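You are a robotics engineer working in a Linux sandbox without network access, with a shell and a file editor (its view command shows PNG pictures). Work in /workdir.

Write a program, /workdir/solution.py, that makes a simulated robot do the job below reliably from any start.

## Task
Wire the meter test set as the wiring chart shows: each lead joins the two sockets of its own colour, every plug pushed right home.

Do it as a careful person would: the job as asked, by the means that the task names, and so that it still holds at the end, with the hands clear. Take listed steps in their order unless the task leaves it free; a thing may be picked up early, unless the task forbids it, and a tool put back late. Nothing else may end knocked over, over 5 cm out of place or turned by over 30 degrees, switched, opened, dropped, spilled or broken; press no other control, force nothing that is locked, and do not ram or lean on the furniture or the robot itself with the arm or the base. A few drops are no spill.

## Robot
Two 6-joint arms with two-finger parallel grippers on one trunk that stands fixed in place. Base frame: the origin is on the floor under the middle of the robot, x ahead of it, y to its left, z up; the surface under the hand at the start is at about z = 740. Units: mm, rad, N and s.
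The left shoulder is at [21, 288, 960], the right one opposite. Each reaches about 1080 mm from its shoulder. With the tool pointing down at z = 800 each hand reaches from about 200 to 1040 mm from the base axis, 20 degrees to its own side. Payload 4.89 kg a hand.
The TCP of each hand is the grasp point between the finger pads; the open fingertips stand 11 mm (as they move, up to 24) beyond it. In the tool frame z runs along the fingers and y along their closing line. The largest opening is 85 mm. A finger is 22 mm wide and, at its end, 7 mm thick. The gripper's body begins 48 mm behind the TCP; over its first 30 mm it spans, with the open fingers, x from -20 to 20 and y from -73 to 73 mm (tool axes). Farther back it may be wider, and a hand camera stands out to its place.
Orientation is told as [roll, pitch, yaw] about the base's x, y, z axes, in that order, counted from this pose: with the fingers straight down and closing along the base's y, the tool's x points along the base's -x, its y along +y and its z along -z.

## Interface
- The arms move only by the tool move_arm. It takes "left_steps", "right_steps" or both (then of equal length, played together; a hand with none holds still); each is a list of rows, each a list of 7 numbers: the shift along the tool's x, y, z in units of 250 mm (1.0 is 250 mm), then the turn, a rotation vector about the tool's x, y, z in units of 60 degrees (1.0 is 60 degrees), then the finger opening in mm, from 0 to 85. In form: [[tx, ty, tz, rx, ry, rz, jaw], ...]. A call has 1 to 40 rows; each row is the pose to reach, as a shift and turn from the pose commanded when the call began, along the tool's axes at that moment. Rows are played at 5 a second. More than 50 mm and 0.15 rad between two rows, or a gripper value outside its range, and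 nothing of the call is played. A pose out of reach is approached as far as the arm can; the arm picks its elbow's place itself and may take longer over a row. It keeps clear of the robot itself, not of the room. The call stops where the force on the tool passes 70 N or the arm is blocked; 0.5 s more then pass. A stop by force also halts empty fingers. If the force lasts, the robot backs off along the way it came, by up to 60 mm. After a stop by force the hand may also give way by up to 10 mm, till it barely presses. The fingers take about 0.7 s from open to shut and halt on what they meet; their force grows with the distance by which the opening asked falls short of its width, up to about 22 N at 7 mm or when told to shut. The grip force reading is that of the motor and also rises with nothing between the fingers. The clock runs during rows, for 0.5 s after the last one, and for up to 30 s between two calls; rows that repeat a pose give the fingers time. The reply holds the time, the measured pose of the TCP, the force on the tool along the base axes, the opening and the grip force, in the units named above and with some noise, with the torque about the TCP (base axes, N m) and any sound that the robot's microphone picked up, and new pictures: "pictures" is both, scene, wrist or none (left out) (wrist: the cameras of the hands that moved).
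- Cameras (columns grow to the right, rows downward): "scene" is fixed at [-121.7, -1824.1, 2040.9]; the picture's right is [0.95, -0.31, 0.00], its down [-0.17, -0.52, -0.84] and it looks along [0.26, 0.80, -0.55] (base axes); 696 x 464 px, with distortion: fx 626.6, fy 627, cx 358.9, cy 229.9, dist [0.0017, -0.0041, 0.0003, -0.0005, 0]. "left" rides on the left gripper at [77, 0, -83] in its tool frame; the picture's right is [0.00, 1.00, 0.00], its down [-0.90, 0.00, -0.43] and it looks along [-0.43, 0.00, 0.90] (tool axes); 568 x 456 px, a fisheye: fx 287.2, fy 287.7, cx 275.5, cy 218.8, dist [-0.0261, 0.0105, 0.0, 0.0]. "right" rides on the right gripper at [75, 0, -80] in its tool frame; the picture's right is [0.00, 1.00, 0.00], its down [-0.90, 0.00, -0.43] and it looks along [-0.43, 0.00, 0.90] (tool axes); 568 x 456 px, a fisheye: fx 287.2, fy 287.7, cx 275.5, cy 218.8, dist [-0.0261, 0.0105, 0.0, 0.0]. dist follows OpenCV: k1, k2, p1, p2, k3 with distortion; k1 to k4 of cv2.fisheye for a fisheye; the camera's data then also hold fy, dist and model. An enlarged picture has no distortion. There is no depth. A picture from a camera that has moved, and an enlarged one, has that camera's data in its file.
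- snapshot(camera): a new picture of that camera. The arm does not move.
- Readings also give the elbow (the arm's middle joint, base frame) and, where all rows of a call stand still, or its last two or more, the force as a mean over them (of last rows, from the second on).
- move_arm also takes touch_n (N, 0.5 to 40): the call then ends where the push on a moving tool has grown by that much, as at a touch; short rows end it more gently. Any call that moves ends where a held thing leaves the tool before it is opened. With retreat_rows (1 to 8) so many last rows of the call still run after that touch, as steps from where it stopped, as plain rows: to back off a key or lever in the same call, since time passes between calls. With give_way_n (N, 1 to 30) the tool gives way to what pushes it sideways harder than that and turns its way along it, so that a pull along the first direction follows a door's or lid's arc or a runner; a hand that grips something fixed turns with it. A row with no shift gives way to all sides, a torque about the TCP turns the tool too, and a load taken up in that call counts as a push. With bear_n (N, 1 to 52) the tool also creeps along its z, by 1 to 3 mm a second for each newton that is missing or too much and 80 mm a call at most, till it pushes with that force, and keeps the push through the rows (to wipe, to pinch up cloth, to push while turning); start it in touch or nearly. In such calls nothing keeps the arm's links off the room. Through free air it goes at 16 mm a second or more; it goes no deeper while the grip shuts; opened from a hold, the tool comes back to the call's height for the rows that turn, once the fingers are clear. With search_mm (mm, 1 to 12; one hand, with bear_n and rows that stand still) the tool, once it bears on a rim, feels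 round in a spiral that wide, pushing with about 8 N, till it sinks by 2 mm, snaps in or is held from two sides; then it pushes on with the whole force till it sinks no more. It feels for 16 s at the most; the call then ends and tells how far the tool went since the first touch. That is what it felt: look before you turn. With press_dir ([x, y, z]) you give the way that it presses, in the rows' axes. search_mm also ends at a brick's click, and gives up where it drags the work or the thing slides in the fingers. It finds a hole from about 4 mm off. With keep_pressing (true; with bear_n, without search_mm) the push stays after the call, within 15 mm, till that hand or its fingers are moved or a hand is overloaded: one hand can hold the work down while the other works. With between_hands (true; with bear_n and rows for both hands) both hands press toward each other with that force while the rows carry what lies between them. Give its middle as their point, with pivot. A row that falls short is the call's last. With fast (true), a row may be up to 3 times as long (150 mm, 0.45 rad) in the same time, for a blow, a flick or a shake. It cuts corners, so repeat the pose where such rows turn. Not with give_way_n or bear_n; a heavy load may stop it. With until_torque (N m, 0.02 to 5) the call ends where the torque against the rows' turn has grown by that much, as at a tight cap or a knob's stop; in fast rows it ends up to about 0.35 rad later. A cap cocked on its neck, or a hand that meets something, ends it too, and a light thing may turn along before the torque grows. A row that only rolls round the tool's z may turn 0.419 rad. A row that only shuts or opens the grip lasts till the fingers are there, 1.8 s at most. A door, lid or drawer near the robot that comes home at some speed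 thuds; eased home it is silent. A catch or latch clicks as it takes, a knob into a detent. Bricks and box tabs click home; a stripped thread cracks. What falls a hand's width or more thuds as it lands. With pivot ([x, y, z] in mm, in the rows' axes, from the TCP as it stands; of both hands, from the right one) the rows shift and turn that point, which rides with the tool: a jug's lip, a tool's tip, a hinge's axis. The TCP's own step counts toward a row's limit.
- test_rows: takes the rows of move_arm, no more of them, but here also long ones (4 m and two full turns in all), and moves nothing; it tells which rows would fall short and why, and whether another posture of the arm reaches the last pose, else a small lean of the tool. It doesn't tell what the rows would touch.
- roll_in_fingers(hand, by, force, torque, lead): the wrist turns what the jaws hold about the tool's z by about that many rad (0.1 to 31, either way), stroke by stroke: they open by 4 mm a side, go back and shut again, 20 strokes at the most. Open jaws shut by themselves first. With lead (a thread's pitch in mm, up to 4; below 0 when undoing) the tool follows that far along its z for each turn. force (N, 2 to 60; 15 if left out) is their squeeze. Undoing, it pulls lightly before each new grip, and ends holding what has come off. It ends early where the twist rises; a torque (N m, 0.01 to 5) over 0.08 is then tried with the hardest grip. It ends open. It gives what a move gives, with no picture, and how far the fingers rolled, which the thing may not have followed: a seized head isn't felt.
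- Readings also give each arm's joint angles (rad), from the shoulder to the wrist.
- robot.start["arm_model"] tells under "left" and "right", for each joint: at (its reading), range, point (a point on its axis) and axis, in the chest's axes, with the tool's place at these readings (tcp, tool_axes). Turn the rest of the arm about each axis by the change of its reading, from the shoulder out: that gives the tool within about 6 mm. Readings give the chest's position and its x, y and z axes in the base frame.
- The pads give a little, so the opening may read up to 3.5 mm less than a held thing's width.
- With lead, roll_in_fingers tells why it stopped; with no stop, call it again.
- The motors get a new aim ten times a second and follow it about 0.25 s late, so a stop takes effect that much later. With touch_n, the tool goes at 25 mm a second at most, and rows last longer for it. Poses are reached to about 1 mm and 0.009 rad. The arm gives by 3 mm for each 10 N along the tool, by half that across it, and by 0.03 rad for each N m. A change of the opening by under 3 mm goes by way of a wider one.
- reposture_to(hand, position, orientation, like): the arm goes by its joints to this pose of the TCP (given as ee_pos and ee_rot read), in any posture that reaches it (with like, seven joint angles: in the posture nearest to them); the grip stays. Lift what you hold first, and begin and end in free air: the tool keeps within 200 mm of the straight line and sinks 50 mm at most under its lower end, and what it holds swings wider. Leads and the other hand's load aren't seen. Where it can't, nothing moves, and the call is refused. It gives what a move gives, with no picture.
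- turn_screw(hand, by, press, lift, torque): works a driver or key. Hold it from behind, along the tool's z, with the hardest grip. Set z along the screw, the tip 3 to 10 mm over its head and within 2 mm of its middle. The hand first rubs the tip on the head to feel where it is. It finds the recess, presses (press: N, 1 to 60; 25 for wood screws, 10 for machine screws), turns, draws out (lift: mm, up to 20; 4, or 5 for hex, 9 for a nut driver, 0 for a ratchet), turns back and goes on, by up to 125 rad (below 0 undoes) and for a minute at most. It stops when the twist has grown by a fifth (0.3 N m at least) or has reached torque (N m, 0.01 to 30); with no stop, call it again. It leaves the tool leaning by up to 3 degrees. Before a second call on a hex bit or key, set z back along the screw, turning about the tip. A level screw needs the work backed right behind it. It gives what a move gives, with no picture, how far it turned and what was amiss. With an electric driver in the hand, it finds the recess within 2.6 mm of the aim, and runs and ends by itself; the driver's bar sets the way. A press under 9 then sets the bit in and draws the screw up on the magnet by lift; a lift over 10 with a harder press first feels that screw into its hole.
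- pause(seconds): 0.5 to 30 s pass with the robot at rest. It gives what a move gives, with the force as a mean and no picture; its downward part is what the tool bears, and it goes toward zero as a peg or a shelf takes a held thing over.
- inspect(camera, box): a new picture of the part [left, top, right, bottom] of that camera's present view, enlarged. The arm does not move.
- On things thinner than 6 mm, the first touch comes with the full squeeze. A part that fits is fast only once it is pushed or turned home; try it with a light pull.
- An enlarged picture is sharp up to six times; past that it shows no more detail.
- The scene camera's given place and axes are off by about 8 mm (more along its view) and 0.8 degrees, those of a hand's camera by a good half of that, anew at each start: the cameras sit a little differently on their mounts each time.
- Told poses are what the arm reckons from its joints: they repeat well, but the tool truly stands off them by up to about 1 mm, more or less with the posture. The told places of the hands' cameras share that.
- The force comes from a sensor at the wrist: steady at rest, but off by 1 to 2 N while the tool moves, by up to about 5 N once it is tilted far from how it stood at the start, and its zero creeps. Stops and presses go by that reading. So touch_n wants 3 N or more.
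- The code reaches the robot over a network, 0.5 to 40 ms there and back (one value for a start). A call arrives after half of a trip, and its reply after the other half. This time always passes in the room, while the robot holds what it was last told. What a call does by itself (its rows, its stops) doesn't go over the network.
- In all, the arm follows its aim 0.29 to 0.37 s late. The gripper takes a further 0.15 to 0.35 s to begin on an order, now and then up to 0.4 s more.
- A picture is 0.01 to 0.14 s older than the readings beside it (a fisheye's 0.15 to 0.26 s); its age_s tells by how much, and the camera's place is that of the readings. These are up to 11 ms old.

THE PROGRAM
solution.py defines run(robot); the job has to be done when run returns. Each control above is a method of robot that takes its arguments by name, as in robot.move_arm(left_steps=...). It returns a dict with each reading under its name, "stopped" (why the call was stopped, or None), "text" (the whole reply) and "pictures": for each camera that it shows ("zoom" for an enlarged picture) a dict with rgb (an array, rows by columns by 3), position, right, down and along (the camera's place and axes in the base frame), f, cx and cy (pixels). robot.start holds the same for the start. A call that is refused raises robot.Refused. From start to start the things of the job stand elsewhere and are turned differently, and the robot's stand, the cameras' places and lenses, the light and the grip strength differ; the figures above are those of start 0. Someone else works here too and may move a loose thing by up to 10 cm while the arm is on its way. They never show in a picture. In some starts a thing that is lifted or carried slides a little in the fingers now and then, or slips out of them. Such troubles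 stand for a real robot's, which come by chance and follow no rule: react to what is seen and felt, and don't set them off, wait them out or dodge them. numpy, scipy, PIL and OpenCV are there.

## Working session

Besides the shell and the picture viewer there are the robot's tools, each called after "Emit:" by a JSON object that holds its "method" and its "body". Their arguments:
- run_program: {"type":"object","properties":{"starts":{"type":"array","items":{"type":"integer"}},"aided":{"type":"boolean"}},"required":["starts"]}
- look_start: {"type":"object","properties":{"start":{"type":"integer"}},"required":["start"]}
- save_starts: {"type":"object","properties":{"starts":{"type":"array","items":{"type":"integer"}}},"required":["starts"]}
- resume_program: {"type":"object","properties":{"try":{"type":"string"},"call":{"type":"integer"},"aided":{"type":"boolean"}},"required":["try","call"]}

Start 0 reads:
time_s: 0.0
left_ee_pos: [542.8, 139.5, 1106.2]
left_ee_rot: [0.0, 0.0, 0.0]
left_force: [0.0, 0.0, 0.0]
left_ft_torque: [0.0, 0.0, 0.0]
left_opening: 85.1
left_grasp_force: 0.1
left_joint angles: [0.284, 0.122, 0.0, 1.536, 1.658, 1.571, 0.283]
left_elbow: [107.0, 398.9, 1382.2]
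right_ee_pos: [508.5, -320.4, 1082.0]
right_ee_rot: [0.0, 0.0, -0.001]
right_force: [0.0, 0.0, 0.0]
right_ft_torque: [0.0, 0.0, 0.0]
right_opening: 85.1
right_grasp_force: 0.0
right_joint angles: [-0.077, -0.113, 0.0, 1.834, 1.721, 1.571, -0.077]
right_elbow: [13.0, -409.1, 1382.1]
chest position: [-0.1, 0.1, 960.0]
chest axes: [[1.0, 0.0, 0.0], [0.0, 1.0, 0.0], [0.0, 0.0, 1.0]]
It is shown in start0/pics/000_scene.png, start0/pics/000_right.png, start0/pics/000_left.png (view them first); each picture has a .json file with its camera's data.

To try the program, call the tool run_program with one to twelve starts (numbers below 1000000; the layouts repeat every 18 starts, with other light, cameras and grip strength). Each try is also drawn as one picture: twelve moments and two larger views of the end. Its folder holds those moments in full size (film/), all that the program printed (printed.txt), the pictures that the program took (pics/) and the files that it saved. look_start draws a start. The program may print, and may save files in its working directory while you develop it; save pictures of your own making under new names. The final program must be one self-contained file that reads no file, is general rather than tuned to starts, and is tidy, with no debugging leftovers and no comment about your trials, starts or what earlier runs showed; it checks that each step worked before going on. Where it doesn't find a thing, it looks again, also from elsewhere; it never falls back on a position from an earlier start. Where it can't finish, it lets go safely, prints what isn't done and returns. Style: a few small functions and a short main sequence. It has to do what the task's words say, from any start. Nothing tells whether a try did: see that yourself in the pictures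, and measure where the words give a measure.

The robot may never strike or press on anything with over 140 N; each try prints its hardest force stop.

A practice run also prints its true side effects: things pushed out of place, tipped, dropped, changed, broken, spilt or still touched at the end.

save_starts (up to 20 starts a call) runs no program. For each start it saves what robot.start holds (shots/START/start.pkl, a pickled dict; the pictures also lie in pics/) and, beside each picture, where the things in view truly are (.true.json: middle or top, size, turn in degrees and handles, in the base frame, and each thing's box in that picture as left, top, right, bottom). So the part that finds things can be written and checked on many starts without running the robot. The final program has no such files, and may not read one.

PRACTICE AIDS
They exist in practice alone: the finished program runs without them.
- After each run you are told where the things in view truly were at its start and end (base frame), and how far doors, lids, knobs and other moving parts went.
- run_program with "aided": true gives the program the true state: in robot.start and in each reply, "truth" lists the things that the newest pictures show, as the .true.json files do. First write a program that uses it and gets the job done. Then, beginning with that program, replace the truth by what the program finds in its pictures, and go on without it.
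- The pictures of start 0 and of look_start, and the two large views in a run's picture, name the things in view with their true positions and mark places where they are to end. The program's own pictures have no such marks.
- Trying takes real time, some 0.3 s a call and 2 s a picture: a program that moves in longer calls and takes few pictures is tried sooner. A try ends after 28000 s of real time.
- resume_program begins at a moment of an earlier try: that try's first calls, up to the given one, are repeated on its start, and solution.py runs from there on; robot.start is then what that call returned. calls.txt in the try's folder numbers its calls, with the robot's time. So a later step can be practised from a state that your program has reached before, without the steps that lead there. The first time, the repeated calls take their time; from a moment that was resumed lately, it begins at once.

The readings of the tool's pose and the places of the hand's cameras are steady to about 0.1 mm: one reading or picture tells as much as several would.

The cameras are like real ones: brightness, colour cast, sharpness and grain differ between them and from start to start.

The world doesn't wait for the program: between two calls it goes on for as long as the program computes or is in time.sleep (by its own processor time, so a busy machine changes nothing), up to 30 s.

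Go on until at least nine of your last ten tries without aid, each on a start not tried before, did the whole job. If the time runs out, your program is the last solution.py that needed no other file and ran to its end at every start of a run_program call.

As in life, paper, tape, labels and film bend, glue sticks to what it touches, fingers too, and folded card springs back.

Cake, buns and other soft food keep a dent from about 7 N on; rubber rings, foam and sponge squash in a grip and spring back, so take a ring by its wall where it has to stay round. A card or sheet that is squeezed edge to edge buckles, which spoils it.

```bash
cd /workdir && ls -laR . | head -50 && cat start0/pics/*.json && nproc && free -g && python3 -c "import cv2,scipy,numpy;print(cv2.__version__,scipy.__version__,numpy.__version__)"
```

```text
.:
total 16
drwxr-xr-x  4 agent agent 4096 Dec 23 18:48 .
drwxr-xr-x 22 root  root  4096 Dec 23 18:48 ..
drwxr-xr-x  2 agent agent 4096 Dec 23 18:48 pics
drwxr-xr-x  3 agent agent 4096 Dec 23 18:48 start0

./pics:
total 8
drwxr-xr-x 2 agent agent 4096 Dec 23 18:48 .
drwxr-xr-x 4 agent agent 4096 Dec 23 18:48 ..

./start0:
total 12
drwxr-xr-x 3 agent agent 4096 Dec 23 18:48 .
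drwxr-xr-x 4 agent agent 4096 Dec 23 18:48 ..
drwxr-xr-x 2 agent agent 4096 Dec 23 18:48 pics

./start0/pics:
total 1264
drwxr-xr-x 2 agent agent   4096 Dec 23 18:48 .
drwxr-xr-x 3 agent agent   4096 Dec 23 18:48 ..
-rw-r--r-- 1 agent agent    262 Jan  1  1970 000_left.json
-rw-r--r-- 1 agent agent 382501 Jan  1  1970 000_left.png
-rw-r--r-- 1 agent agent    261 Jan  1  1970 000_right.json
-rw-r--r-- 1 agent agent 371128 Jan  1  1970 000_right.png
-rw-r--r-- 1 agent agent    275 Jan  1  1970 000_scene.json
-rw-r--r-- 1 agent agent 512038 Jan  1  1970 000_scene.png
{"position": [466.0, 140.6, 1189.5], "right": [-0.0008, 1.0, -0.0006], "down": [0.902, 0.001, 0.4317], "along": [0.4317, -0.0002, -0.902], "f": 287.2, "cx": 275.5, "cy": 218.8, "fy": 287.7, "dist": [-0.0261, 0.0105, 0.0, 0.0], "model": "fisheye", "age_s": 0.205}{"position": [433.7, -320.0, 1161.1], "right": [-0.0011, 1.0, -0.0005], "down": [0.9023, 0.0013, 0.431], "along": [0.431, -0.0, -0.9023], "f": 287.2, "cx": 275.5, "cy": 218.8, "fy": 287.7, "dist": [-0.0261, 0.0105, 0.0, 0.0], "model": "fisheye", "age_s": 0.207}{"position": [-121.7, -1824.1, 2040.9], "right": [0.9509, -0.3094, 0.0], "down": [-0.1692, -0.52, -0.8373], "along": [0.259, 0.7962, -0.5468], "f": 626.6, "cx": 358.9, "cy": 229.9, "fy": 627.0, "dist": [0.0017, -0.0041, 0.0003, -0.0005, 0], "model": "radial", "age_s": 0.042}2
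               total        used        free      shared  buff/cache   available
Mem:               3           0           3           0           0           3
Swap:              0           0           0
4.12.0 1.16.1 2.3.5
```

View /workdir/start0/pics/000_scene.png

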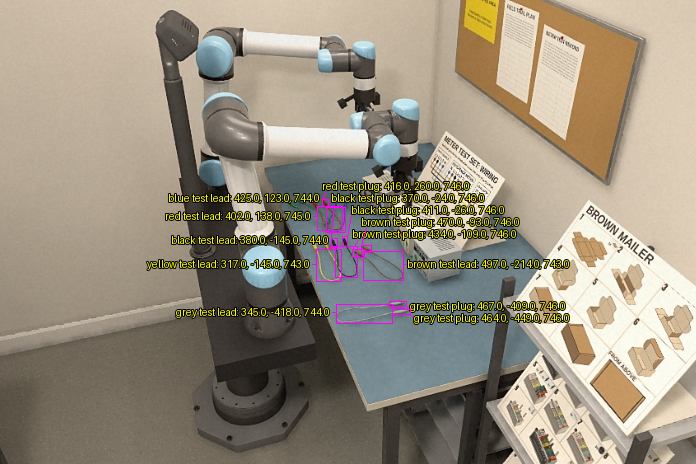

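View /workdir/start0/pics/000_right.png

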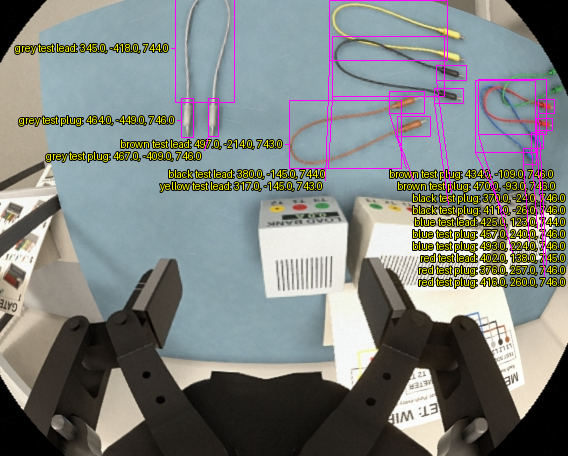

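View /workdir/start0/pics/000_left.png

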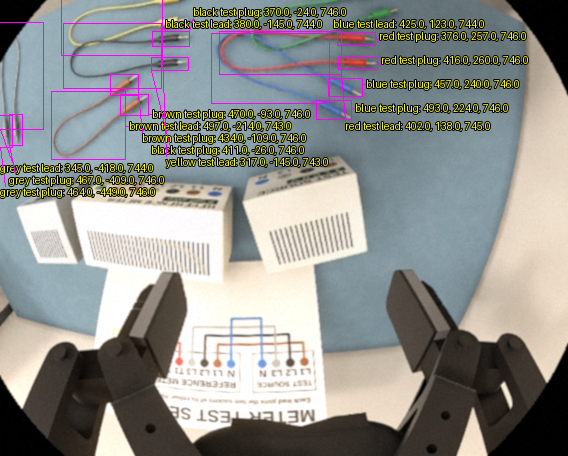

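Emit:
{"method": "save_starts", "body": {"starts": [0,1,2,3,4,5,6,7,8,9,10,11,12,13,14,15,16,17]}}

```text
shots/0: start.pkl, pics/000_scene.true.json, pics/000_right.true.json, pics/000_left.true.json
shots/1: start.pkl, pics/000_scene.true.json, pics/000_right.true.json, pics/000_left.true.json
shots/2: start.pkl, pics/000_scene.true.json, pics/000_right.true.json, pics/000_left.true.json
shots/3: start.pkl, pics/000_scene.true.json, pics/000_right.true.json, pics/000_left.true.json
shots/4: start.pkl, pics/000_scene.true.json, pics/000_right.true.json, pics/000_left.true.json
shots/5: start.pkl, pics/000_scene.true.json, pics/000_right.true.json, pics/000_left.true.json
shots/6: start.pkl, pics/000_scene.true.json, pics/000_right.true.json, pics/000_left.true.json
shots/7: start.pkl, pics/000_scene.true.json, pics/000_right.true.json, pics/000_left.true.json
shots/8: start.pkl, pics/000_scene.true.json, pics/000_right.true.json, pics/000_left.true.json
shots/9: start.pkl, pics/000_scene.true.json, pics/000_right.true.json, pics/000_left.true.json
shots/10: start.pkl, pics/000_scene.true.json, pics/000_right.true.json, pics/000_left.true.json
shots/11: start.pkl, pics/000_scene.true.json, pics/000_right.true.json, pics/000_left.true.json
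shots/12: start.pkl, pics/000_scene.true.json, pics/000_right.true.json, pics/000_left.true.json
shots/13: start.pkl, pics/000_scene.true.json, pics/000_right.true.json, pics/000_left.true.json
shots/14: start.pkl, pics/000_scene.true.json, pics/000_right.true.json, pics/000_left.true.json
shots/15: start.pkl, pics/000_scene.true.json, pics/000_right.true.json, pics/000_left.true.json
shots/16: start.pkl, pics/000_scene.true.json, pics/000_right.true.json, pics/000_left.true.json
shots/17: start.pkl, pics/000_scene.true.json, pics/000_right.true.json, pics/000_left.true.json
```

Emit:
{"method": "look_start", "body": {"start": 1}}

```text
time_s: 0.0
left_ee_pos: [545.1, 310.0, 1025.8]
left_ee_rot: [0.0, 0.0, 0.0]
left_force: [0.0, 0.0, 0.0]
left_ft_torque: [0.0, 0.0, 0.0]
left_opening: 85.1
left_grasp_force: 0.1
left_joint angles: [-0.051, 0.012, 0.0, 1.862, 1.874, 1.571, -0.051]
left_elbow: [64.9, 413.1, 1385.1]
right_ee_pos: [544.4, -133.2, 1123.8]
right_ee_rot: [0.0, 0.0, 0.0]
right_force: [0.0, 0.0, 0.0]
right_ft_torque: [0.0, 0.0, 0.0]
right_opening: 85.1
right_grasp_force: 0.0
right_joint angles: [0.293, 0.129, 0.0, 1.482, 1.611, 1.571, 0.295]
right_elbow: [110.9, -397.1, 1380.9]
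chest position: [-0.0, 0.1, 960.0]
chest axes: [[1.0, 0.0, 0.0], [0.0, 1.0, 0.0], [0.0, 0.0, 1.0]]
pictures: runs/002_start1/pics/000_scene.png, runs/002_start1/pics/000_right.png, runs/002_start1/pics/000_left.png
```

```bash
cd /workdir && ls shots/0/pics && cat shots/0/pics/000_scene.true.json && echo && cat shots/0/pics/000_left.true.json && python3 -c "
import pickle
s=pickle.load(open('shots/0/start.pkl','rb'))
for k,v in s.items():
    if k=='pictures':
        for c,p in v.items(): print(c,{a:(b if a!='rgb' else b.shape) for a,b in p.items()})
    else: print(k,v)
"
```

```text
000_left.json
000_left.png
000_left.true.json
000_right.json
000_right.png
000_right.true.json
000_scene.json
000_scene.png
000_scene.true.json
{"time_s": 0.0, "things": [{"name": "brown test lead", "centre": [497.0, -214.0, 743.0], "corners": [[445.0, -135.0, 746.0], [504.0, -290.0, 742.0], [539.0, -276.0, 742.0], [482.0, -119.0, 746.0]], "top_z": 746.0, "box": [363, 251, 403, 280]}, {"name": "brown test plug", "centre": [434.0, -109.0, 746.0], "size": [12.0, 12.0, 58.0], "yaw": 24.0, "tilt": 90, "foot_top_z": [737.0, 754.0], "box": [352, 249, 364, 257]}, {"name": "brown test plug", "centre": [470.0, -93.0, 746.0], "size": [12.0, 12.0, 58.0], "yaw": 24.0, "tilt": 90, "foot_top_z": [737.0, 754.0], "box": [361, 245, 371, 252]}, {"name": "black test lead", "centre": [380.0, -145.0, 744.0], "corners": [[351.0, -216.0, 745.0], [389.0, -221.0, 742.0], [410.0, -54.0, 746.0], [369.0, -52.0, 746.0]], "top_z": 746.0, "box": [335, 246, 357, 277]}, {"name": "black test plug", "centre": [370.0, -24.0, 746.0], "size": [12.0, 12.0, 58.0], "yaw": -3.0, "tilt": 90, "foot_top_z": [737.0, 754.0], "box": [331, 238, 337, 247]}, {"name": "black test plug", "centre": [411.0, -26.0, 746.0], "size": [12.0, 12.0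, 58.0], "yaw": -3.0, "tilt": 90, "foot_top_z": [738.0, 754.0], "box": [342, 236, 347, 246]}, {"name": "grey test lead", "centre": [345.0, -418.0, 744.0], "corners": [[272.0, -428.0, 742.0], [436.0, -447.0, 746.0], [439.0, -407.0, 746.0], [275.0, -392.0, 742.0]], "top_z": 746.0, "box": [336, 304, 392, 323]}, {"name": "grey test plug", "centre": [467.0, -409.0, 746.0], "size": [12.0, 12.0, 58.0], "yaw": -95.0, "tilt": 90, "foot_top_z": [737.0, 754.0], "box": [389, 301, 406, 306]}, {"name": "grey test plug", "centre": [464.0, -449.0, 746.0], "size": [12.0, 12.0, 58.0], "yaw": -95.0, "tilt": 90, "foot_top_z": [737.0, 754.0], "box": [392, 309, 410, 314]}, {"name": "blue test lead", "centre": [425.0, 123.0, 744.0], "corners": [[374.0, 69.0, 745.0], [405.0, 50.0, 742.0], [482.0, 199.0, 746.0], [445.0, 215.0, 746.0]], "top_z": 746.0, "box": [326, 207, 345, 232]}, {"name": "blue test plug", "centre": [457.0, 240.0, 746.0], "size": [12.0, 12.0, 58.0], "yaw": -24.0, "tilt": 90, "foot_top_z": [738.0, 753.0]}, {"name": "blue test plug", "centre": [493.0, 224.0, 746.0], "size": [12.0, 12.0, 58.0], "yaw": -24.0, "tilt": 90, "foot_top_z": [738.0, 753.0]}, {"name": "red test lead", "centre": [402.0, 138.0, 745.0], "corners": [[378.0, 229.0, 746.0], [386.0, 64.0, 750.0], [422.0, 66.0, 743.0], [418.0, 232.0, 746.0]], "top_z": 750.0, "box": [317, 206, 342, 230]}, {"name": "red test plug", "centre": [376.0, 257.0, 746.0], "size": [12.0, 12.0, 58.0], "yaw": 4.0, "tilt": 90, "foot_top_z": [738.0, 753.0]}, {"name": "red test plug", "centre": [416.0, 260.0, 746.0], "size": [12.0, 12.0, 58.0], "yaw": 4.0, "tilt": 90, "foot_top_z": [738.0, 753.0], "box": [322, 199, 328, 206]}, {"name": "yellow test lead", "centre": [317.0, -145.0, 743.0], "corners": [[294.0, -222.0, 742.0], [330.0, -223.0, 742.0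], [341.0, -53.0, 746.0], [300.0, -52.0, 746.0]], "top_z": 746.0, "box": [316, 249, 341, 281]}]}
{"time_s": 0.0, "things": [{"name": "brown test lead", "centre": [497.0, -214.0, 743.0], "corners": [[445.0, -135.0, 746.0], [504.0, -290.0, 742.0], [539.0, -276.0, 742.0], [482.0, -119.0, 746.0]], "top_z": 746.0, "box": [51, 91, 125, 159]}, {"name": "brown test plug", "centre": [434.0, -109.0, 746.0], "size": [12.0, 12.0, 58.0], "yaw": 24.0, "tilt": 90, "foot_top_z": [737.0, 754.0], "box": [110, 74, 138, 95]}, {"name": "brown test plug", "centre": [470.0, -93.0, 746.0], "size": [12.0, 12.0, 58.0], "yaw": 24.0, "tilt": 90, "foot_top_z": [737.0, 754.0], "box": [120, 94, 148, 115]}, {"name": "black test lead", "centre": [380.0, -145.0, 744.0], "corners": [[351.0, -216.0, 745.0], [389.0, -221.0, 742.0], [410.0, -54.0, 746.0], [369.0, -52.0, 746.0]], "top_z": 746.0, "box": [63, 23, 161, 88]}, {"name": "black test plug", "centre": [370.0, -24.0, 746.0], "size": [12.0, 12.0, 58.0], "yaw": -3.0, "tilt": 90, "foot_top_z": [737.0, 754.0], "box": [152, 31, 189, 46]}, {"name": "black test plug", "centre": [411.0, -26.0, 746.0], "size": [12.0, 12.0, 58.0], "yaw": -3.0, "tilt": 90, "foot_top_z": [738.0, 754.0], "box": [151, 57, 188, 70]}, {"name": "grey test lead", "centre": [345.0, -418.0, 744.0], "corners": [[272.0, -428.0, 742.0], [436.0, -447.0, 746.0], [439.0, -407.0, 746.0], [275.0, -392.0, 742.0]], "top_z": 746.0, "box": [-18, 22, 43, 129]}, {"name": "grey test plug", "centre": [467.0, -409.0, 746.0], "size": [12.0, 12.0, 58.0], "yaw": -95.0, "tilt": 90, "foot_top_z": [737.0, 754.0], "box": [9, 114, 22, 145]}, {"name": "grey test plug", "centre": [464.0, -449.0, 746.0], "size": [12.0, 12.0, 58.0], "yaw": -95.0, "tilt": 90, "foot_top_z": [737.0, 754.0], "box": [-1, 115, 12, 147]}, {"name":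 "blue test lead", "centre": [425.0, 123.0, 744.0], "corners": [[374.0, 69.0, 745.0], [405.0, 50.0, 742.0], [482.0, 199.0, 746.0], [445.0, 215.0, 746.0]], "top_z": 746.0, "box": [211, 33, 329, 103]}, {"name": "blue test plug", "centre": [457.0, 240.0, 746.0], "size": [12.0, 12.0, 58.0], "yaw": -24.0, "tilt": 90, "foot_top_z": [738.0, 753.0], "box": [328, 78, 362, 96]}, {"name": "blue test plug", "centre": [493.0, 224.0, 746.0], "size": [12.0, 12.0, 58.0], "yaw": -24.0, "tilt": 90, "foot_top_z": [738.0, 753.0], "box": [316, 100, 351, 119]}, {"name": "red test lead", "centre": [402.0, 138.0, 745.0], "corners": [[378.0, 229.0, 746.0], [386.0, 64.0, 750.0], [422.0, 66.0, 743.0], [418.0, 232.0, 746.0]], "top_z": 750.0, "box": [219, 31, 341, 74]}, {"name": "red test plug", "centre": [376.0, 257.0, 746.0], "size": [12.0, 12.0, 58.0], "yaw": 4.0, "tilt": 90, "foot_top_z": [738.0, 753.0], "box": [337, 32, 375, 45]}, {"name": "red test plug", "centre": [416.0, 260.0, 746.0], "size": [12.0, 12.0, 58.0], "yaw": 4.0, "tilt": 90, "foot_top_z": [738.0, 753.0], "box": [338, 57, 377, 69]}, {"name": "yellow test lead", "centre": [317.0, -145.0, 743.0], "corners": [[294.0, -222.0, 742.0], [330.0, -223.0, 742.0], [341.0, -53.0, 746.0], [300.0, -52.0, 746.0]], "top_z": 746.0, "box": [61, -9, 162, 55]}]}stopped None
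text time_s: 0.0
left_ee_pos: [542.8, 139.5, 1106.2]
left_ee_rot: [0.0, 0.0, 0.0]
left_force: [0.0, 0.0, 0.0]
left_ft_torque: [0.0, 0.0, 0.0]
left_opening: 85.1
left_grasp_force: 0.1
left_joint angles: [0.284, 0.122, 0.0, 1.536, 1.658, 1.571, 0.283]
left_elbow: [107.0, 398.9, 1382.2]
right_ee_pos: [508.5, -320.4, 1082.0]
right_ee_rot: [0.0, 0.0, -0.001]
right_force: [0.0, 0.0, 0.0]
right_ft_torque: [0.0, 0.0, 0.0]
right_opening: 85.1
right_grasp_force: 0.0
right_joint angles: [-0.077, -0.113, 0.0, 1.834, 1.721, 1.571, -0.077]
right_elbow: [13.0, -409.1, 1382.1]
chest position: [-0.1, 0.1, 960.0]
chest axes: [[1.0, 0.0, 0.0], [0.0, 1.0, 0.0], [0.0, 0.0, 1.0]]
time_s 0.0
left_ee_pos [542.8, 139.5, 1106.2]
left_ee_rot [0.0, 0.0, 0.0]
left_force [0.0, 0.0, 0.0]
left_ft_torque [0.0, 0.0, 0.0]
left_opening 85.1
left_grasp_force 0.1
left_joint angles [0.284, 0.122, 0.0, 1.536, 1.658, 1.571, 0.283]
left_elbow [107.0, 398.9, 1382.2]
right_ee_pos [508.5, -320.4, 1082.0]
right_ee_rot [0.0, 0.0, -0.001]
right_force [0.0, 0.0, 0.0]
right_ft_torque [0.0, 0.0, 0.0]
right_opening 85.1
right_grasp_force 0.0
right_joint angles [-0.077, -0.113, 0.0, 1.834, 1.721, 1.571, -0.077]
right_elbow [13.0, -409.1, 1382.1]
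chest position [-0.1, 0.1, 960.0]
chest axes [[1.0, 0.0, 0.0], [0.0, 1.0, 0.0], [0.0, 0.0, 1.0]]
scene {'position': array([ -121.7, -1824.1,  2040.9]), 'right': array([ 0.9509, -0.3094,  0.    ]), 'down': array([-0.1692, -0.52  , -0.8373]), 'along': array([ 0.259 ,  0.7962, -0.5468]), 'f': 626.6, 'cx': 358.9, 'cy': 229.9, 'fy': 627.0, 'dist': array([ 0.0017, -0.0041,  0.0003, -0.0005,  0.    ]), 'model': 'radial', 'age_s': 0.042, 'rgb': (464, 696, 3)}
right {'position': array([ 433.7, -320. , 1161.1]), 'right': array([-1.1e-03,  1.0e+00, -5.0e-04]), 'down': array([0.9023, 0.0013, 0.431 ]), 'along': array([ 0.431 , -0.    , -0.9023]), 'f': 287.2, 'cx': 275.5, 'cy': 218.8, 'fy': 287.7, 'dist': array([-0.0261,  0.0105,  0.    ,  0.    ]), 'model': 'fisheye', 'age_s': 0.207, 'rgb': (456, 568, 3)}
left {'position': array([ 466. ,  140.6, 1189.5]), 'right': array([-8.e-04,  1.e+00, -6.e-04]), 'down': array([0.902 , 0.001 , 0.4317]), 'along': array([ 4.317e-01, -2.000e-04, -9.020e-01]), 'f': 287.2, 'cx': 275.5, 'cy': 218.8, 'fy': 287.7, 'dist': array([-0.0261,  0.0105,  0.    ,  0.    ]), 'model': 'fisheye', 'age_s': 0.205, 'rgb': (456, 568, 3)}
arm_model {'left': {'at': [0.28397, 0.1213, 0.0, 1.53589, 1.65789, 1.5708, 0.28362], 'range': [[-2.96706, 2.96706], [-1.65806, 1.95477], [0.0, 0.0], [0.03491, 2.86234], [-1.15192, 4.76475], [-2.96706, 2.96706], [-3.05433, 3.05433]], 'point': [[60.0, 420.0, 0.0], [21.3, 287.5, 0.0], [21.3, 287.5, 0.0], [107.4, 398.9, 421.9], [482.3, 289.4, 388.0], [446.8, 167.5, 388.0], [542.8, 139.5, 288.1]], 'axis': [[0.0, 0.0, -1.0], [0.2802, 0.9599, 0.0], [0.0, 0.0, 0.0], [0.2802, 0.9599, 0.0], [-0.2802, -0.9599, 0.0], [0.9599, -0.2802, 0.0007], [-0.0007, 0.0001, 1.0]], 'slides': [False, False, False, False, False, False, False], 'tcp': [542.9, 139.5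, 146.1], 'tool_axes': [[-1.0, 0.0004, -0.0007], [0.0004, 1.0, -0.0001], [0.0007, -0.0001, -1.0]]}, 'right': {'at': [-0.07749, -0.11327, 0.0, 1.83364, 1.7202, 1.57097, -0.07732], 'range': [[-2.96706, 2.96706], [-1.65806, 1.95477], [0.0, 0.0], [0.03491, 2.86234], [-1.15192, 4.76475], [-2.96706, 2.96706], [-3.05433, 3.05433]], 'point': [[60.0, -420.0, 0.0], [70.7, -282.4, 0.0], [70.7, -282.4, 0.0], [12.7, -409.3, 422.3], [399.1, -439.3, 363.8], [409.0, -312.7, 363.9], [508.6, -320.4, 263.8]], 'axis': [[0.0, 0.0, 1.0], [0.0773, 0.997, 0.0], [0.0, 0.0, 0.0], [0.0773, 0.997, 0.0], [-0.0773, -0.997, 0.0], [-0.997, 0.0773, 0.0001], [-0.0001, -0.0001, -1.0]], 'slides': [False, False, False, False, False, False, False], 'tcp': [508.6, -320.4, 121.8], 'tool_axes': [[-1.0, 0.0002, 0.0001], [0.0002, 1.0, -0.0001], [-0.0001, -0.0001, -1.0]]}}
```

```bash
cd /workdir && mkdir -p v && python3 -c "
import cv2,numpy as np
for g in range(3):
    rows=[]
    ims=[cv2.imread(f'shots/{i}/pics/000_scene.png') for i in range(g*6,g*6+6)]
    print([i.shape for i in ims])
    ims=[cv2.resize(i,(696,464)) for i in ims]
    cv2.imwrite(f'v/scene{g}.png',np.vstack([np.hstack(ims[:3]),np.hstack(ims[3:])]))
"
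```

```text
[(464, 696, 3), (464, 696, 3), (464, 696, 3), (464, 696, 3), (464, 696, 3), (464, 696, 3)]
[(464, 696, 3), (464, 696, 3), (464, 696, 3), (464, 696, 3), (464, 696, 3), (464, 696, 3)]
[(464, 696, 3), (464, 696, 3), (464, 696, 3), (464, 696, 3), (464, 696, 3), (464, 696, 3)]
```

View /workdir/v/scene0.png

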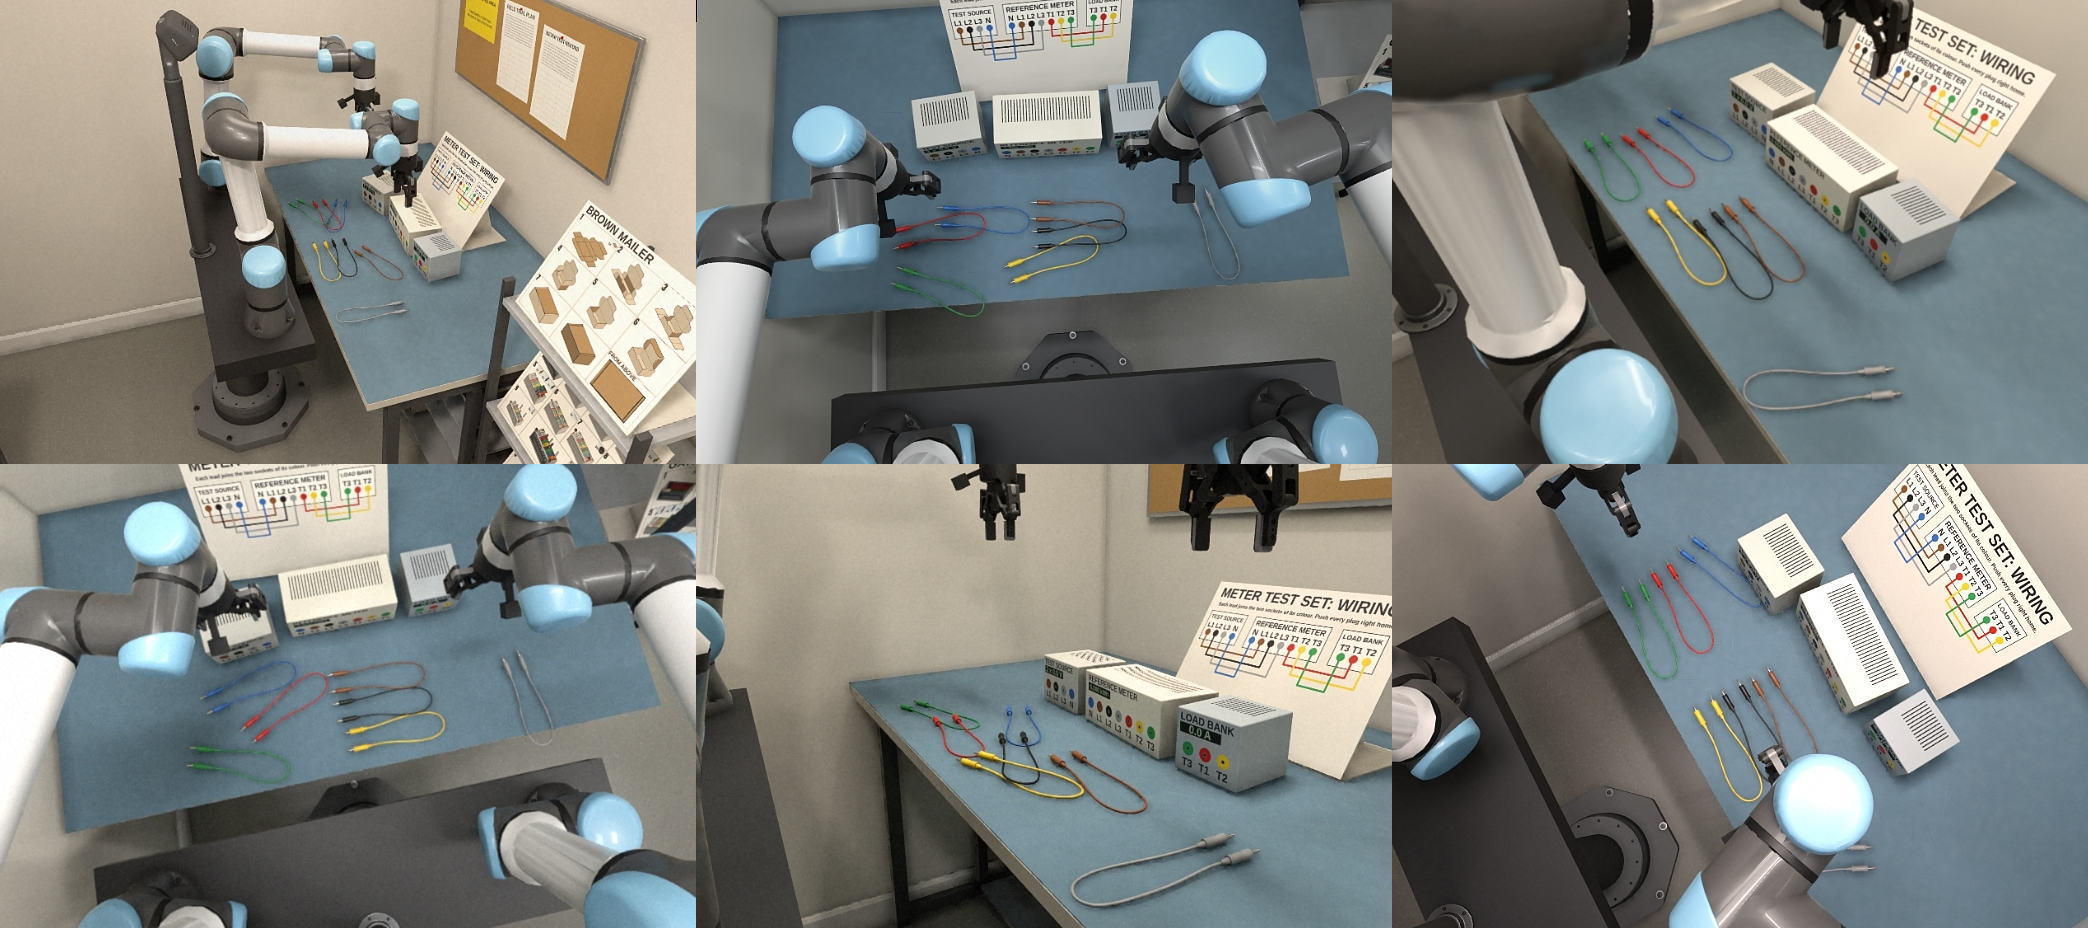

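View /workdir/v/scene1.png

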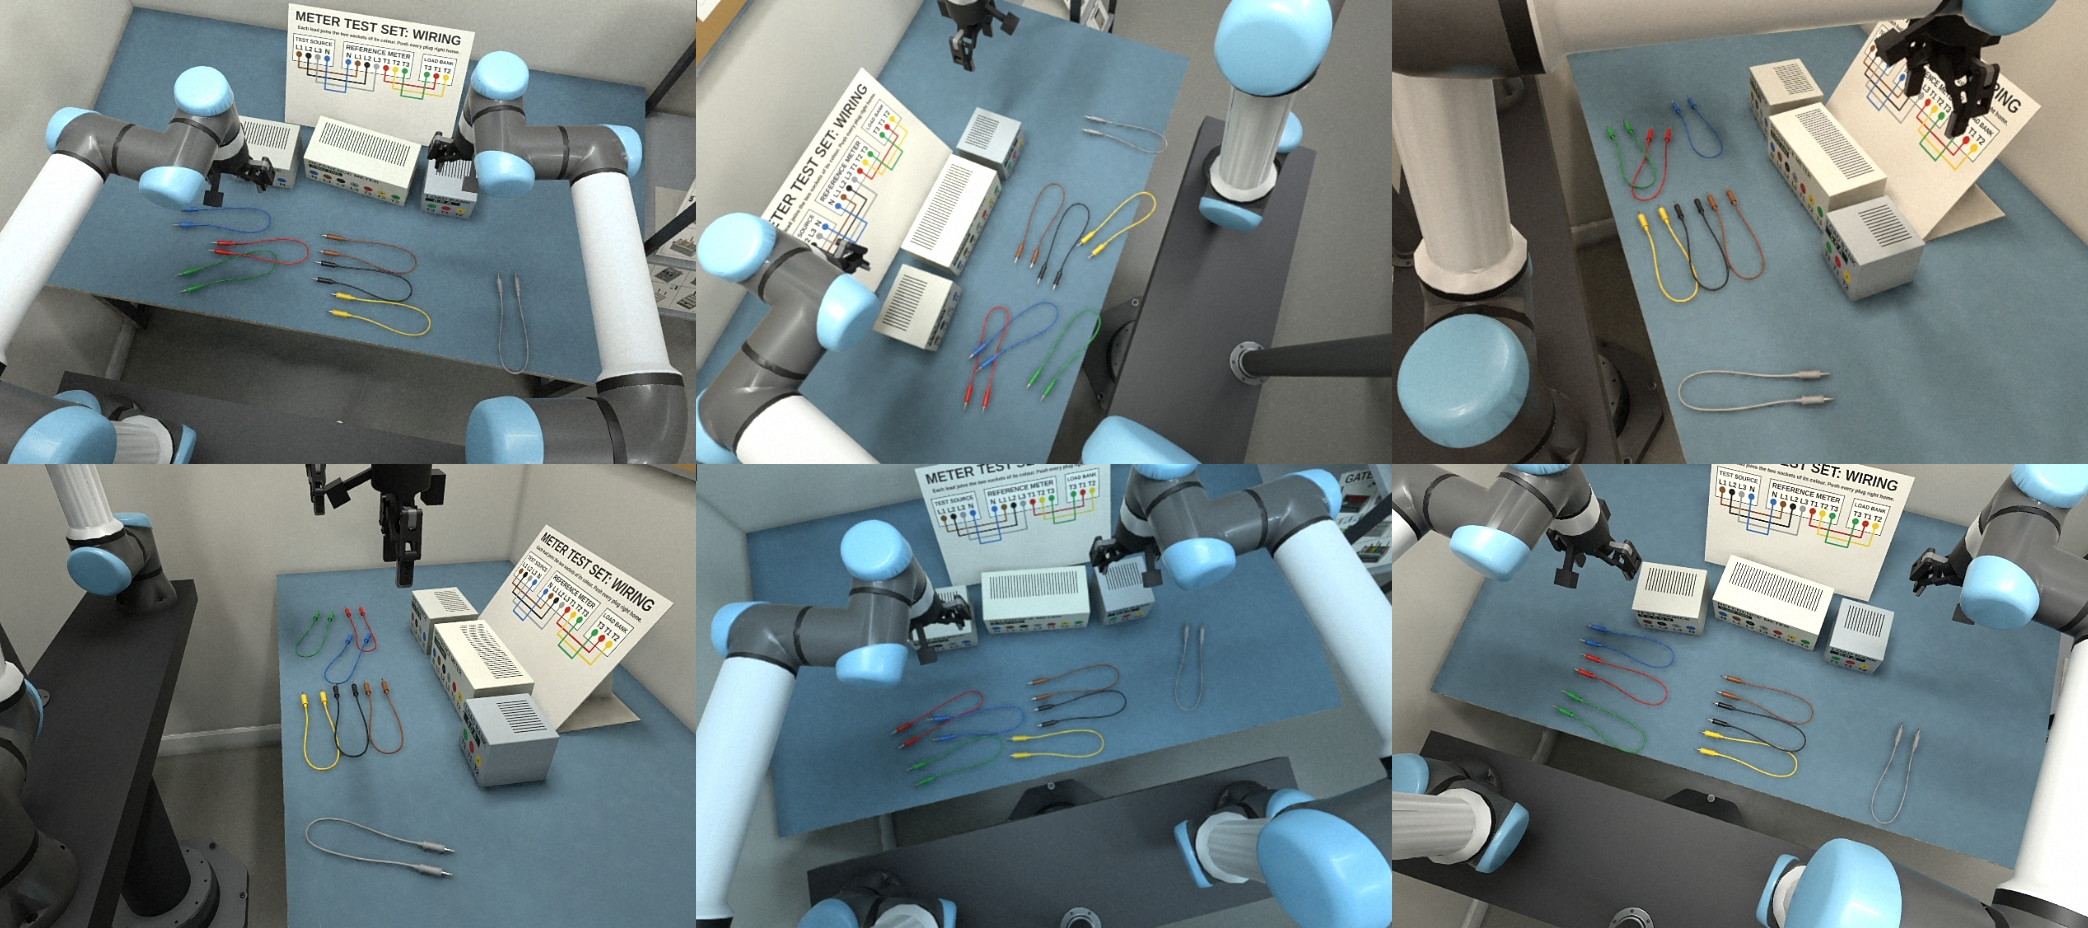

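View /workdir/v/scene2.png

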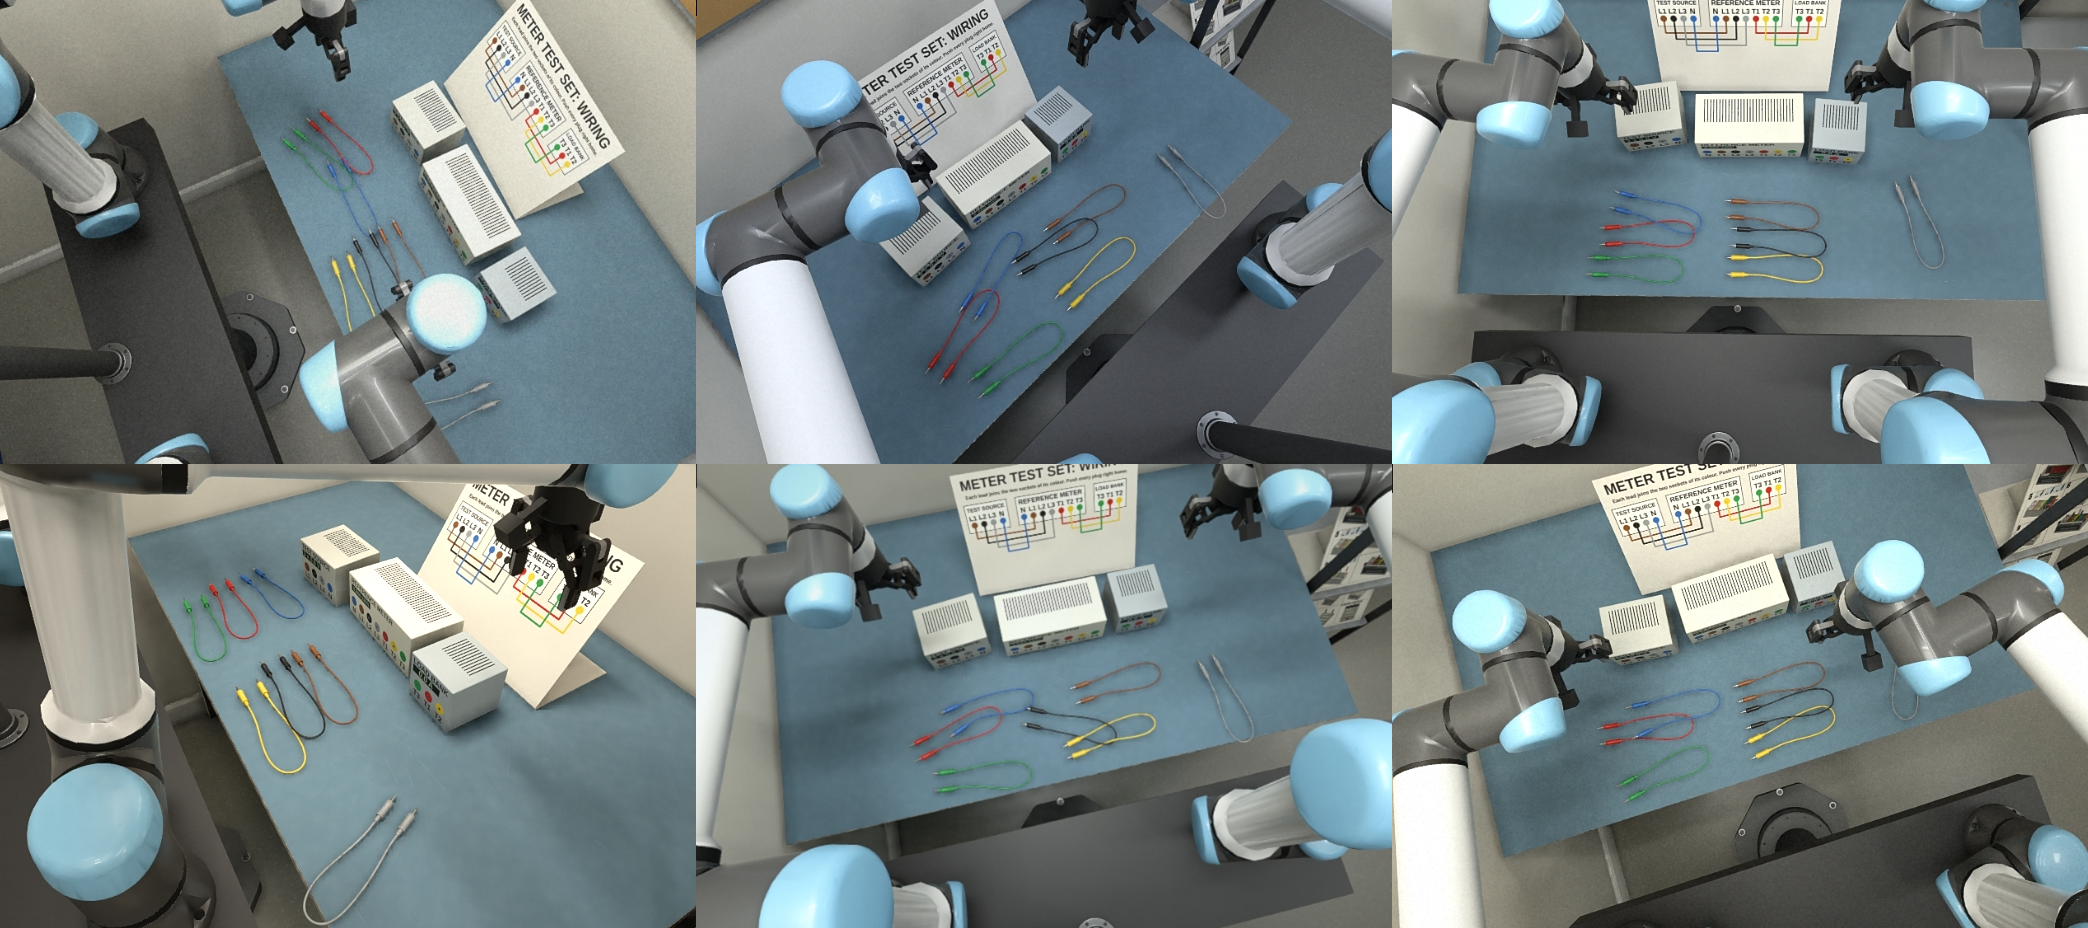

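```bash
cd /workdir && python3 -c "
import json,glob,pickle
for i in range(18):
    T={}
    for f in glob.glob(f'shots/{i}/pics/*.true.json'):
        for t in json.load(open(f))['things']:
            T[(t['name'],tuple(t['centre']))]=t
    s=pickle.load(open(f'shots/{i}/start.pkl','rb'))
    print(i,s['left_ee_pos'],s['right_ee_pos'],s['chest position'], s['pictures']['left']['f'],s['pictures']['left']['rgb'].shape)
    print('   ',' '.join(f\"{k[0].split()[0][:3]}({k[1][0]:.0f},{k[1][1]:.0f},{k[1][2]:.0f},{t['yaw']:.0f})\" for k,t in sorted(T.items()) if 'plug' in k[0]))
    o=[t for k,t in T.items() if 'test plug' not in k[0] and 'test lead' not in k[0]]
    if o: print(o)
"
```

```text
0 [542.8, 139.5, 1106.2] [508.5, -320.4, 1082.0] [-0.1, 0.1, 960.0] 287.2 (456, 568, 3)
    bla(370,-24,746,-3) bla(411,-26,746,-3) blu(457,240,746,-24) blu(493,224,746,-24) bro(434,-109,746,24) bro(470,-93,746,24) gre(464,-449,746,-95) gre(467,-409,746,-95) red(376,257,746,4) red(416,260,746,4)
1 [545.1, 310.0, 1025.8] [544.4, -133.2, 1123.8] [-0.0, 0.1, 960.0] 287.2 (456, 568, 3)
    bla(471,71,746,-15) bla(510,71,746,0) blu(541,304,746,-7) blu(583,298,746,-8) bro(538,71,746,-6) bro(580,67,746,-6) gre(550,-307,746,-75) gre(561,-345,746,-75) red(497,407,746,11) red(538,415,746,11)
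2 [560.2, 235.5, 1134.6] [519.7, -208.5, 1130.1] [-0.0, 0.1, 959.7] 287.2 (456, 568, 3)
    bla(367,-29,746,0) bla(407,-29,746,0) blu(469,307,746,11) blu(508,315,746,11) bro(435,-29,746,0) bro(475,-29,746,0) gre(416,-473,746,-118) gre(435,-437,746,-118) red(370,283,746,8) red(410,288,746,8)
3 [542.7, 140.2, 1042.3] [511.5, -309.0, 1032.7] [0.1, -0.2, 959.9] 287.2 (456, 568, 3)
    bla(367,-29,746,0) bla(408,-29,746,0) blu(454,262,746,14) blu(493,272,746,14) bro(437,-27,746,-3) bro(478,-28,746,-3) gre(412,-423,746,-82) gre(417,-463,746,-82) red(370,176,746,28) red(406,195,746,28)
4 [656.3, 356.8, 1102.3] [642.2, -279.5, 1089.9] [-0.1, -0.0, 960.0] 287.2 (456, 568, 3)
    bla(547,140,746,-21) bla(585,125,746,-21) blu(632,284,746,-23) blu(669,268,746,-23) bro(578,-5,746,-3) bro(618,-7,746,-3) gre(611,-360,746,-94) gre(613,-320,746,-93) red(478,294,746,-7) red(517,289,746,-7)
5 [553.7, 432.0, 1046.0] [549.4, -111.7, 1117.6] [0.1, 0.0, 959.8] 287.2 (456, 568, 3)
    bla(567,121,746,0) bla(607,121,746,0) blu(654,456,746,20) blu(692,470,746,20) bro(636,115,746,0) bro(676,115,746,0) gre(625,-306,746,-119) gre(644,-270,746,-118) red(568,440,746,1) red(608,440,746,0)
6 [513.1, 227.0, 1104.1] [609.5, -175.9, 1113.4] [-0.1, 0.0, 959.8] 287.2 (456, 568, 3)
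    bla(467,71,746,0) bla(507,71,746,0) blu(542,420,746,10) blu(581,427,746,10) bro(535,71,746,0) bro(575,71,746,0) gre(531,-328,746,-78) gre(539,-367,746,-78) red(492,320,746,2) red(513,319,746,9)
7 [667.8, 173.7, 1036.0] [667.9, -359.1, 1039.7] [0.1, -0.0, 960.1] 287.2 (456, 568, 3)
    bla(367,-29,746,0) bla(407,-29,746,0) blu(446,207,746,-35) blu(474,188,750,-22) bro(438,-58,746,2) bro(478,-57,746,2) gre(427,-433,746,-84) gre(431,-473,746,-84) red(415,278,746,10) red(456,285,746,10)
8 [546.7, 124.1, 1075.9] [656.9, -316.0, 1102.5] [0.1, 0.3, 959.9] 287.2 (456, 568, 3)
    bla(367,-29,746,0) bla(408,-29,746,0) blu(453,300,746,4) blu(493,303,746,4) bro(435,-29,746,0) bro(475,-29,746,0) gre(448,-474,746,-108) gre(461,-436,746,-108) red(372,221,746,-22) red(410,206,746,-22)
9 [512.8, 227.2, 1083.5] [590.5, -186.3, 1107.8] [0.1, -0.1, 959.9] 287.2 (456, 568, 3)
    bla(517,21,746,0) bla(558,21,746,0) blu(576,238,746,-21) blu(624,237,746,-23) bro(585,21,746,0) bro(625,21,746,0) gre(606,-432,746,-113) gre(622,-396,746,-113) red(590,382,746,3) red(630,382,746,1)
10 [543.3, 138.7, 1056.0] [577.6, -230.1, 1085.7] [0.0, 0.1, 960.1] 287.2 (456, 568, 3)
    bla(367,-29,746,0) bla(407,-29,746,0) blu(389,221,746,-2) blu(439,227,746,-7) bro(435,-29,746,0) bro(475,-29,746,0) gre(505,-465,746,-110) gre(519,-427,746,-110) red(398,306,746,16) red(436,317,746,17)
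11 [520.3, 209.8, 1061.1] [610.7, -365.6, 1110.0] [-0.1, -0.1, 960.0] 287.2 (456, 568, 3)
    bla(367,-29,746,0) bla(408,-29,746,0) blu(463,321,746,1) blu(503,322,746,1) bro(435,-29,746,0) bro(475,-29,746,0) gre(458,-471,746,-94) gre(460,-431,746,-93) red(388,309,746,-4) red(428,306,746,-4)
12 [604.2, 311.4, 1066.3] [510.2, -232.5, 1109.4] [0.0, 0.0, 960.0] 287.2 (456, 568, 3)
    bla(517,21,746,0) bla(561,19,748,8) blu(544,233,746,0) blu(584,233,746,-179) bro(585,21,746,1) bro(625,21,746,0) gre(625,-435,746,-94) gre(628,-395,746,-94) red(555,370,746,19) red(593,383,746,19)
13 [584.7, 152.9, 1099.3] [571.8, -294.9, 1115.9] [-0.1, -0.1, 960.1] 287.2 (456, 568, 3)
    bla(439,39,746,-13) bla(472,29,746,-9) blu(442,181,746,16) blu(481,192,746,16) bro(439,-78,746,-7) bro(480,-83,746,-7) gre(402,-453,746,-95) gre(406,-413,746,-95) red(389,321,746,14) red(428,330,746,14)
14 [575.8, 204.7, 1066.6] [571.9, -287.4, 1125.5] [-0.1, -0.0, 960.1] 287.2 (456, 568, 3)
    bla(367,-40,746,-2) bla(408,-42,746,-2) blu(453,258,746,-14) blu(493,248,746,-14) bro(437,-24,746,-3) bro(477,-26,746,-3) gre(505,-423,746,-70) gre(519,-461,746,-70) red(369,275,746,5) red(410,278,746,5)
15 [526.0, 193.1, 1127.0] [653.0, -390.2, 1062.4] [-0.1, -0.0, 960.1] 287.2 (456, 568, 3)
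    bla(367,-29,746,0) bla(408,-29,746,0) blu(448,290,746,11) blu(487,297,746,11) bro(435,-29,746,0) bro(475,-29,746,0) gre(407,-418,746,-66) gre(423,-454,746,-66) red(366,286,746,-1) red(406,286,746,-1)
16 [626.2, 245.9, 1058.4] [620.6, -378.3, 1083.9] [0.0, -0.1, 960.0] 287.2 (456, 568, 3)
    bla(391,36,746,-26) bla(428,19,746,-26) blu(419,211,746,24) blu(476,224,746,12) bro(426,-108,746,7) bro(465,-104,746,7) gre(436,-415,746,-79) gre(443,-454,746,-80) red(376,296,746,15) red(414,307,746,15)
17 [660.9, 302.4, 1036.0] [574.3, -178.1, 1036.8] [-0.2, 0.0, 959.8] 287.2 (456, 568, 3)
    bla(467,21,746,0) bla(508,21,746,0) blu(530,291,746,9) blu(602,285,746,-5) bro(535,21,746,0) bro(575,21,746,0) gre(557,-416,746,-107) gre(568,-377,746,-106) red(533,370,747,-3) red(572,365,746,-7)
```

```bash
mkdir -p /workdir/dev && cd /workdir && cat > dev/base.py <<'EOF'
import numpy as np, cv2, pickle, time
from scipy.spatial.transform import Rotation as Rot

DOWN = np.diag([-1.0, 1.0, -1.0])

def ori(yaw=0.0, tilt=0.0):
    """Tool axes: fingers down, leaning forward by tilt, then turned by yaw."""
    return Rot.from_euler('z', yaw).as_matrix() @ Rot.from_euler('y', -tilt).as_matrix() @ DOWN

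class Bot:
    def __init__(s, robot):
        s.r = robot; s.last = robot.start; s.jaw = {h: robot.start[h+'_opening'] for h in ('left','right')}
        s.jaw = {h: min(85, v) for h, v in s.jaw.items()}
        s.n = 0; s.log = []
    def pose(s, h):
        return np.array(s.last[h+'_ee_pos'], float), Rot.from_euler('xyz', s.last[h+'_ee_rot']).as_matrix() @ DOWN
    def rows(s, h, pts, step=45, turn=0.14):
        p0, R0 = s.pose(h); p, R = p0, R0; rows = []
        for q, Q in pts:
            q = np.array(q, float); Q = R if Q is None else Q
            w = Rot.from_matrix(R.T @ Q).as_rotvec()
            n = int(max(1, np.ceil(np.linalg.norm(q-p)/step), np.ceil(np.linalg.norm(w)/turn)))
            for k in range(1, n+1):
                pk = p + (q-p)*k/n; Rk = R @ Rot.from_rotvec(w*k/n).as_matrix()
                rows.append([*(R0.T@(pk-p0)/250), *(Rot.from_matrix(R0.T@Rk).as_rotvec()/(np.pi/3)), s.jaw[h]])
            p, R = q, Q
        return [[float(v) for v in r] for r in rows]
    def go(s, h, pts, jaw=None, step=45, hold=0, **kw):
        if jaw is not None: s.jaw[h] = jaw
        rows = s.rows(h, pts, step); rows += [rows[-1]]*hold
        t = time.time()
        s.last = s.r.move_arm(**{h+'_steps': rows}, **kw)
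        L = s.last
        print(h, len(rows), 'rows', 't', L['time_s'], 'wall %.1f' % (time.time()-t), L[h+'_ee_pos'], L[h+'_ee_rot'], 'F', L[h+'_force'], 'open', L[h+'_opening'], L[h+'_grasp_force'], L['stopped'])
        return L
    def snap(s, h, box=None, tag=''):
        t = time.time()
        r = s.r.snapshot(camera=h) if box is None else s.r.inspect(camera=h, box=[int(b) for b in box])
        pic = list(r['pictures'].values())[0]
        print('snap', s.n, tag, 'wall %.1f' % (time.time()-t), {k: (v if k != 'rgb' else v.shape) for k, v in pic.items()})
        hh = h if h != 'scene' else 'left'
        pickle.dump(dict(pic=pic, pose=s.pose(hh), hand=h, tag=tag, truth=r.get('truth'), box=box), open('p%03d.pkl' % s.n, 'wb')); s.n += 1
        return pic
EOF
cat > dev/e1.py <<'EOF'
def run(robot):
    b = Bot(robot)
    b.go('right', [([450,-450,1100], ori())])
    b.go('left', [([480,30,860], ori(0,0.6))])
    p = b.snap('left')
    r = robot.snapshot(camera='left'); print(r['text'], r.keys())
    b.snap('left', [180,150,380,310])
    b.go('left', [([540,30,800], ori(0,0.5))])
    b.snap('left')
    b.snap('left', [230,220,325,296])
    b.go('left', [([450,-20,900], ori(0,0))])
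    b.go('left', [([411,-26,800], ori(np.pi/2,0))], jaw=30)
    b.snap('left')
    b.snap('left', [180,150,380,310])
    b.snap('scene', [300,170,416,250])
EOF
cat dev/base.py dev/e1.py > solution.py
```

```text
(no output)
```

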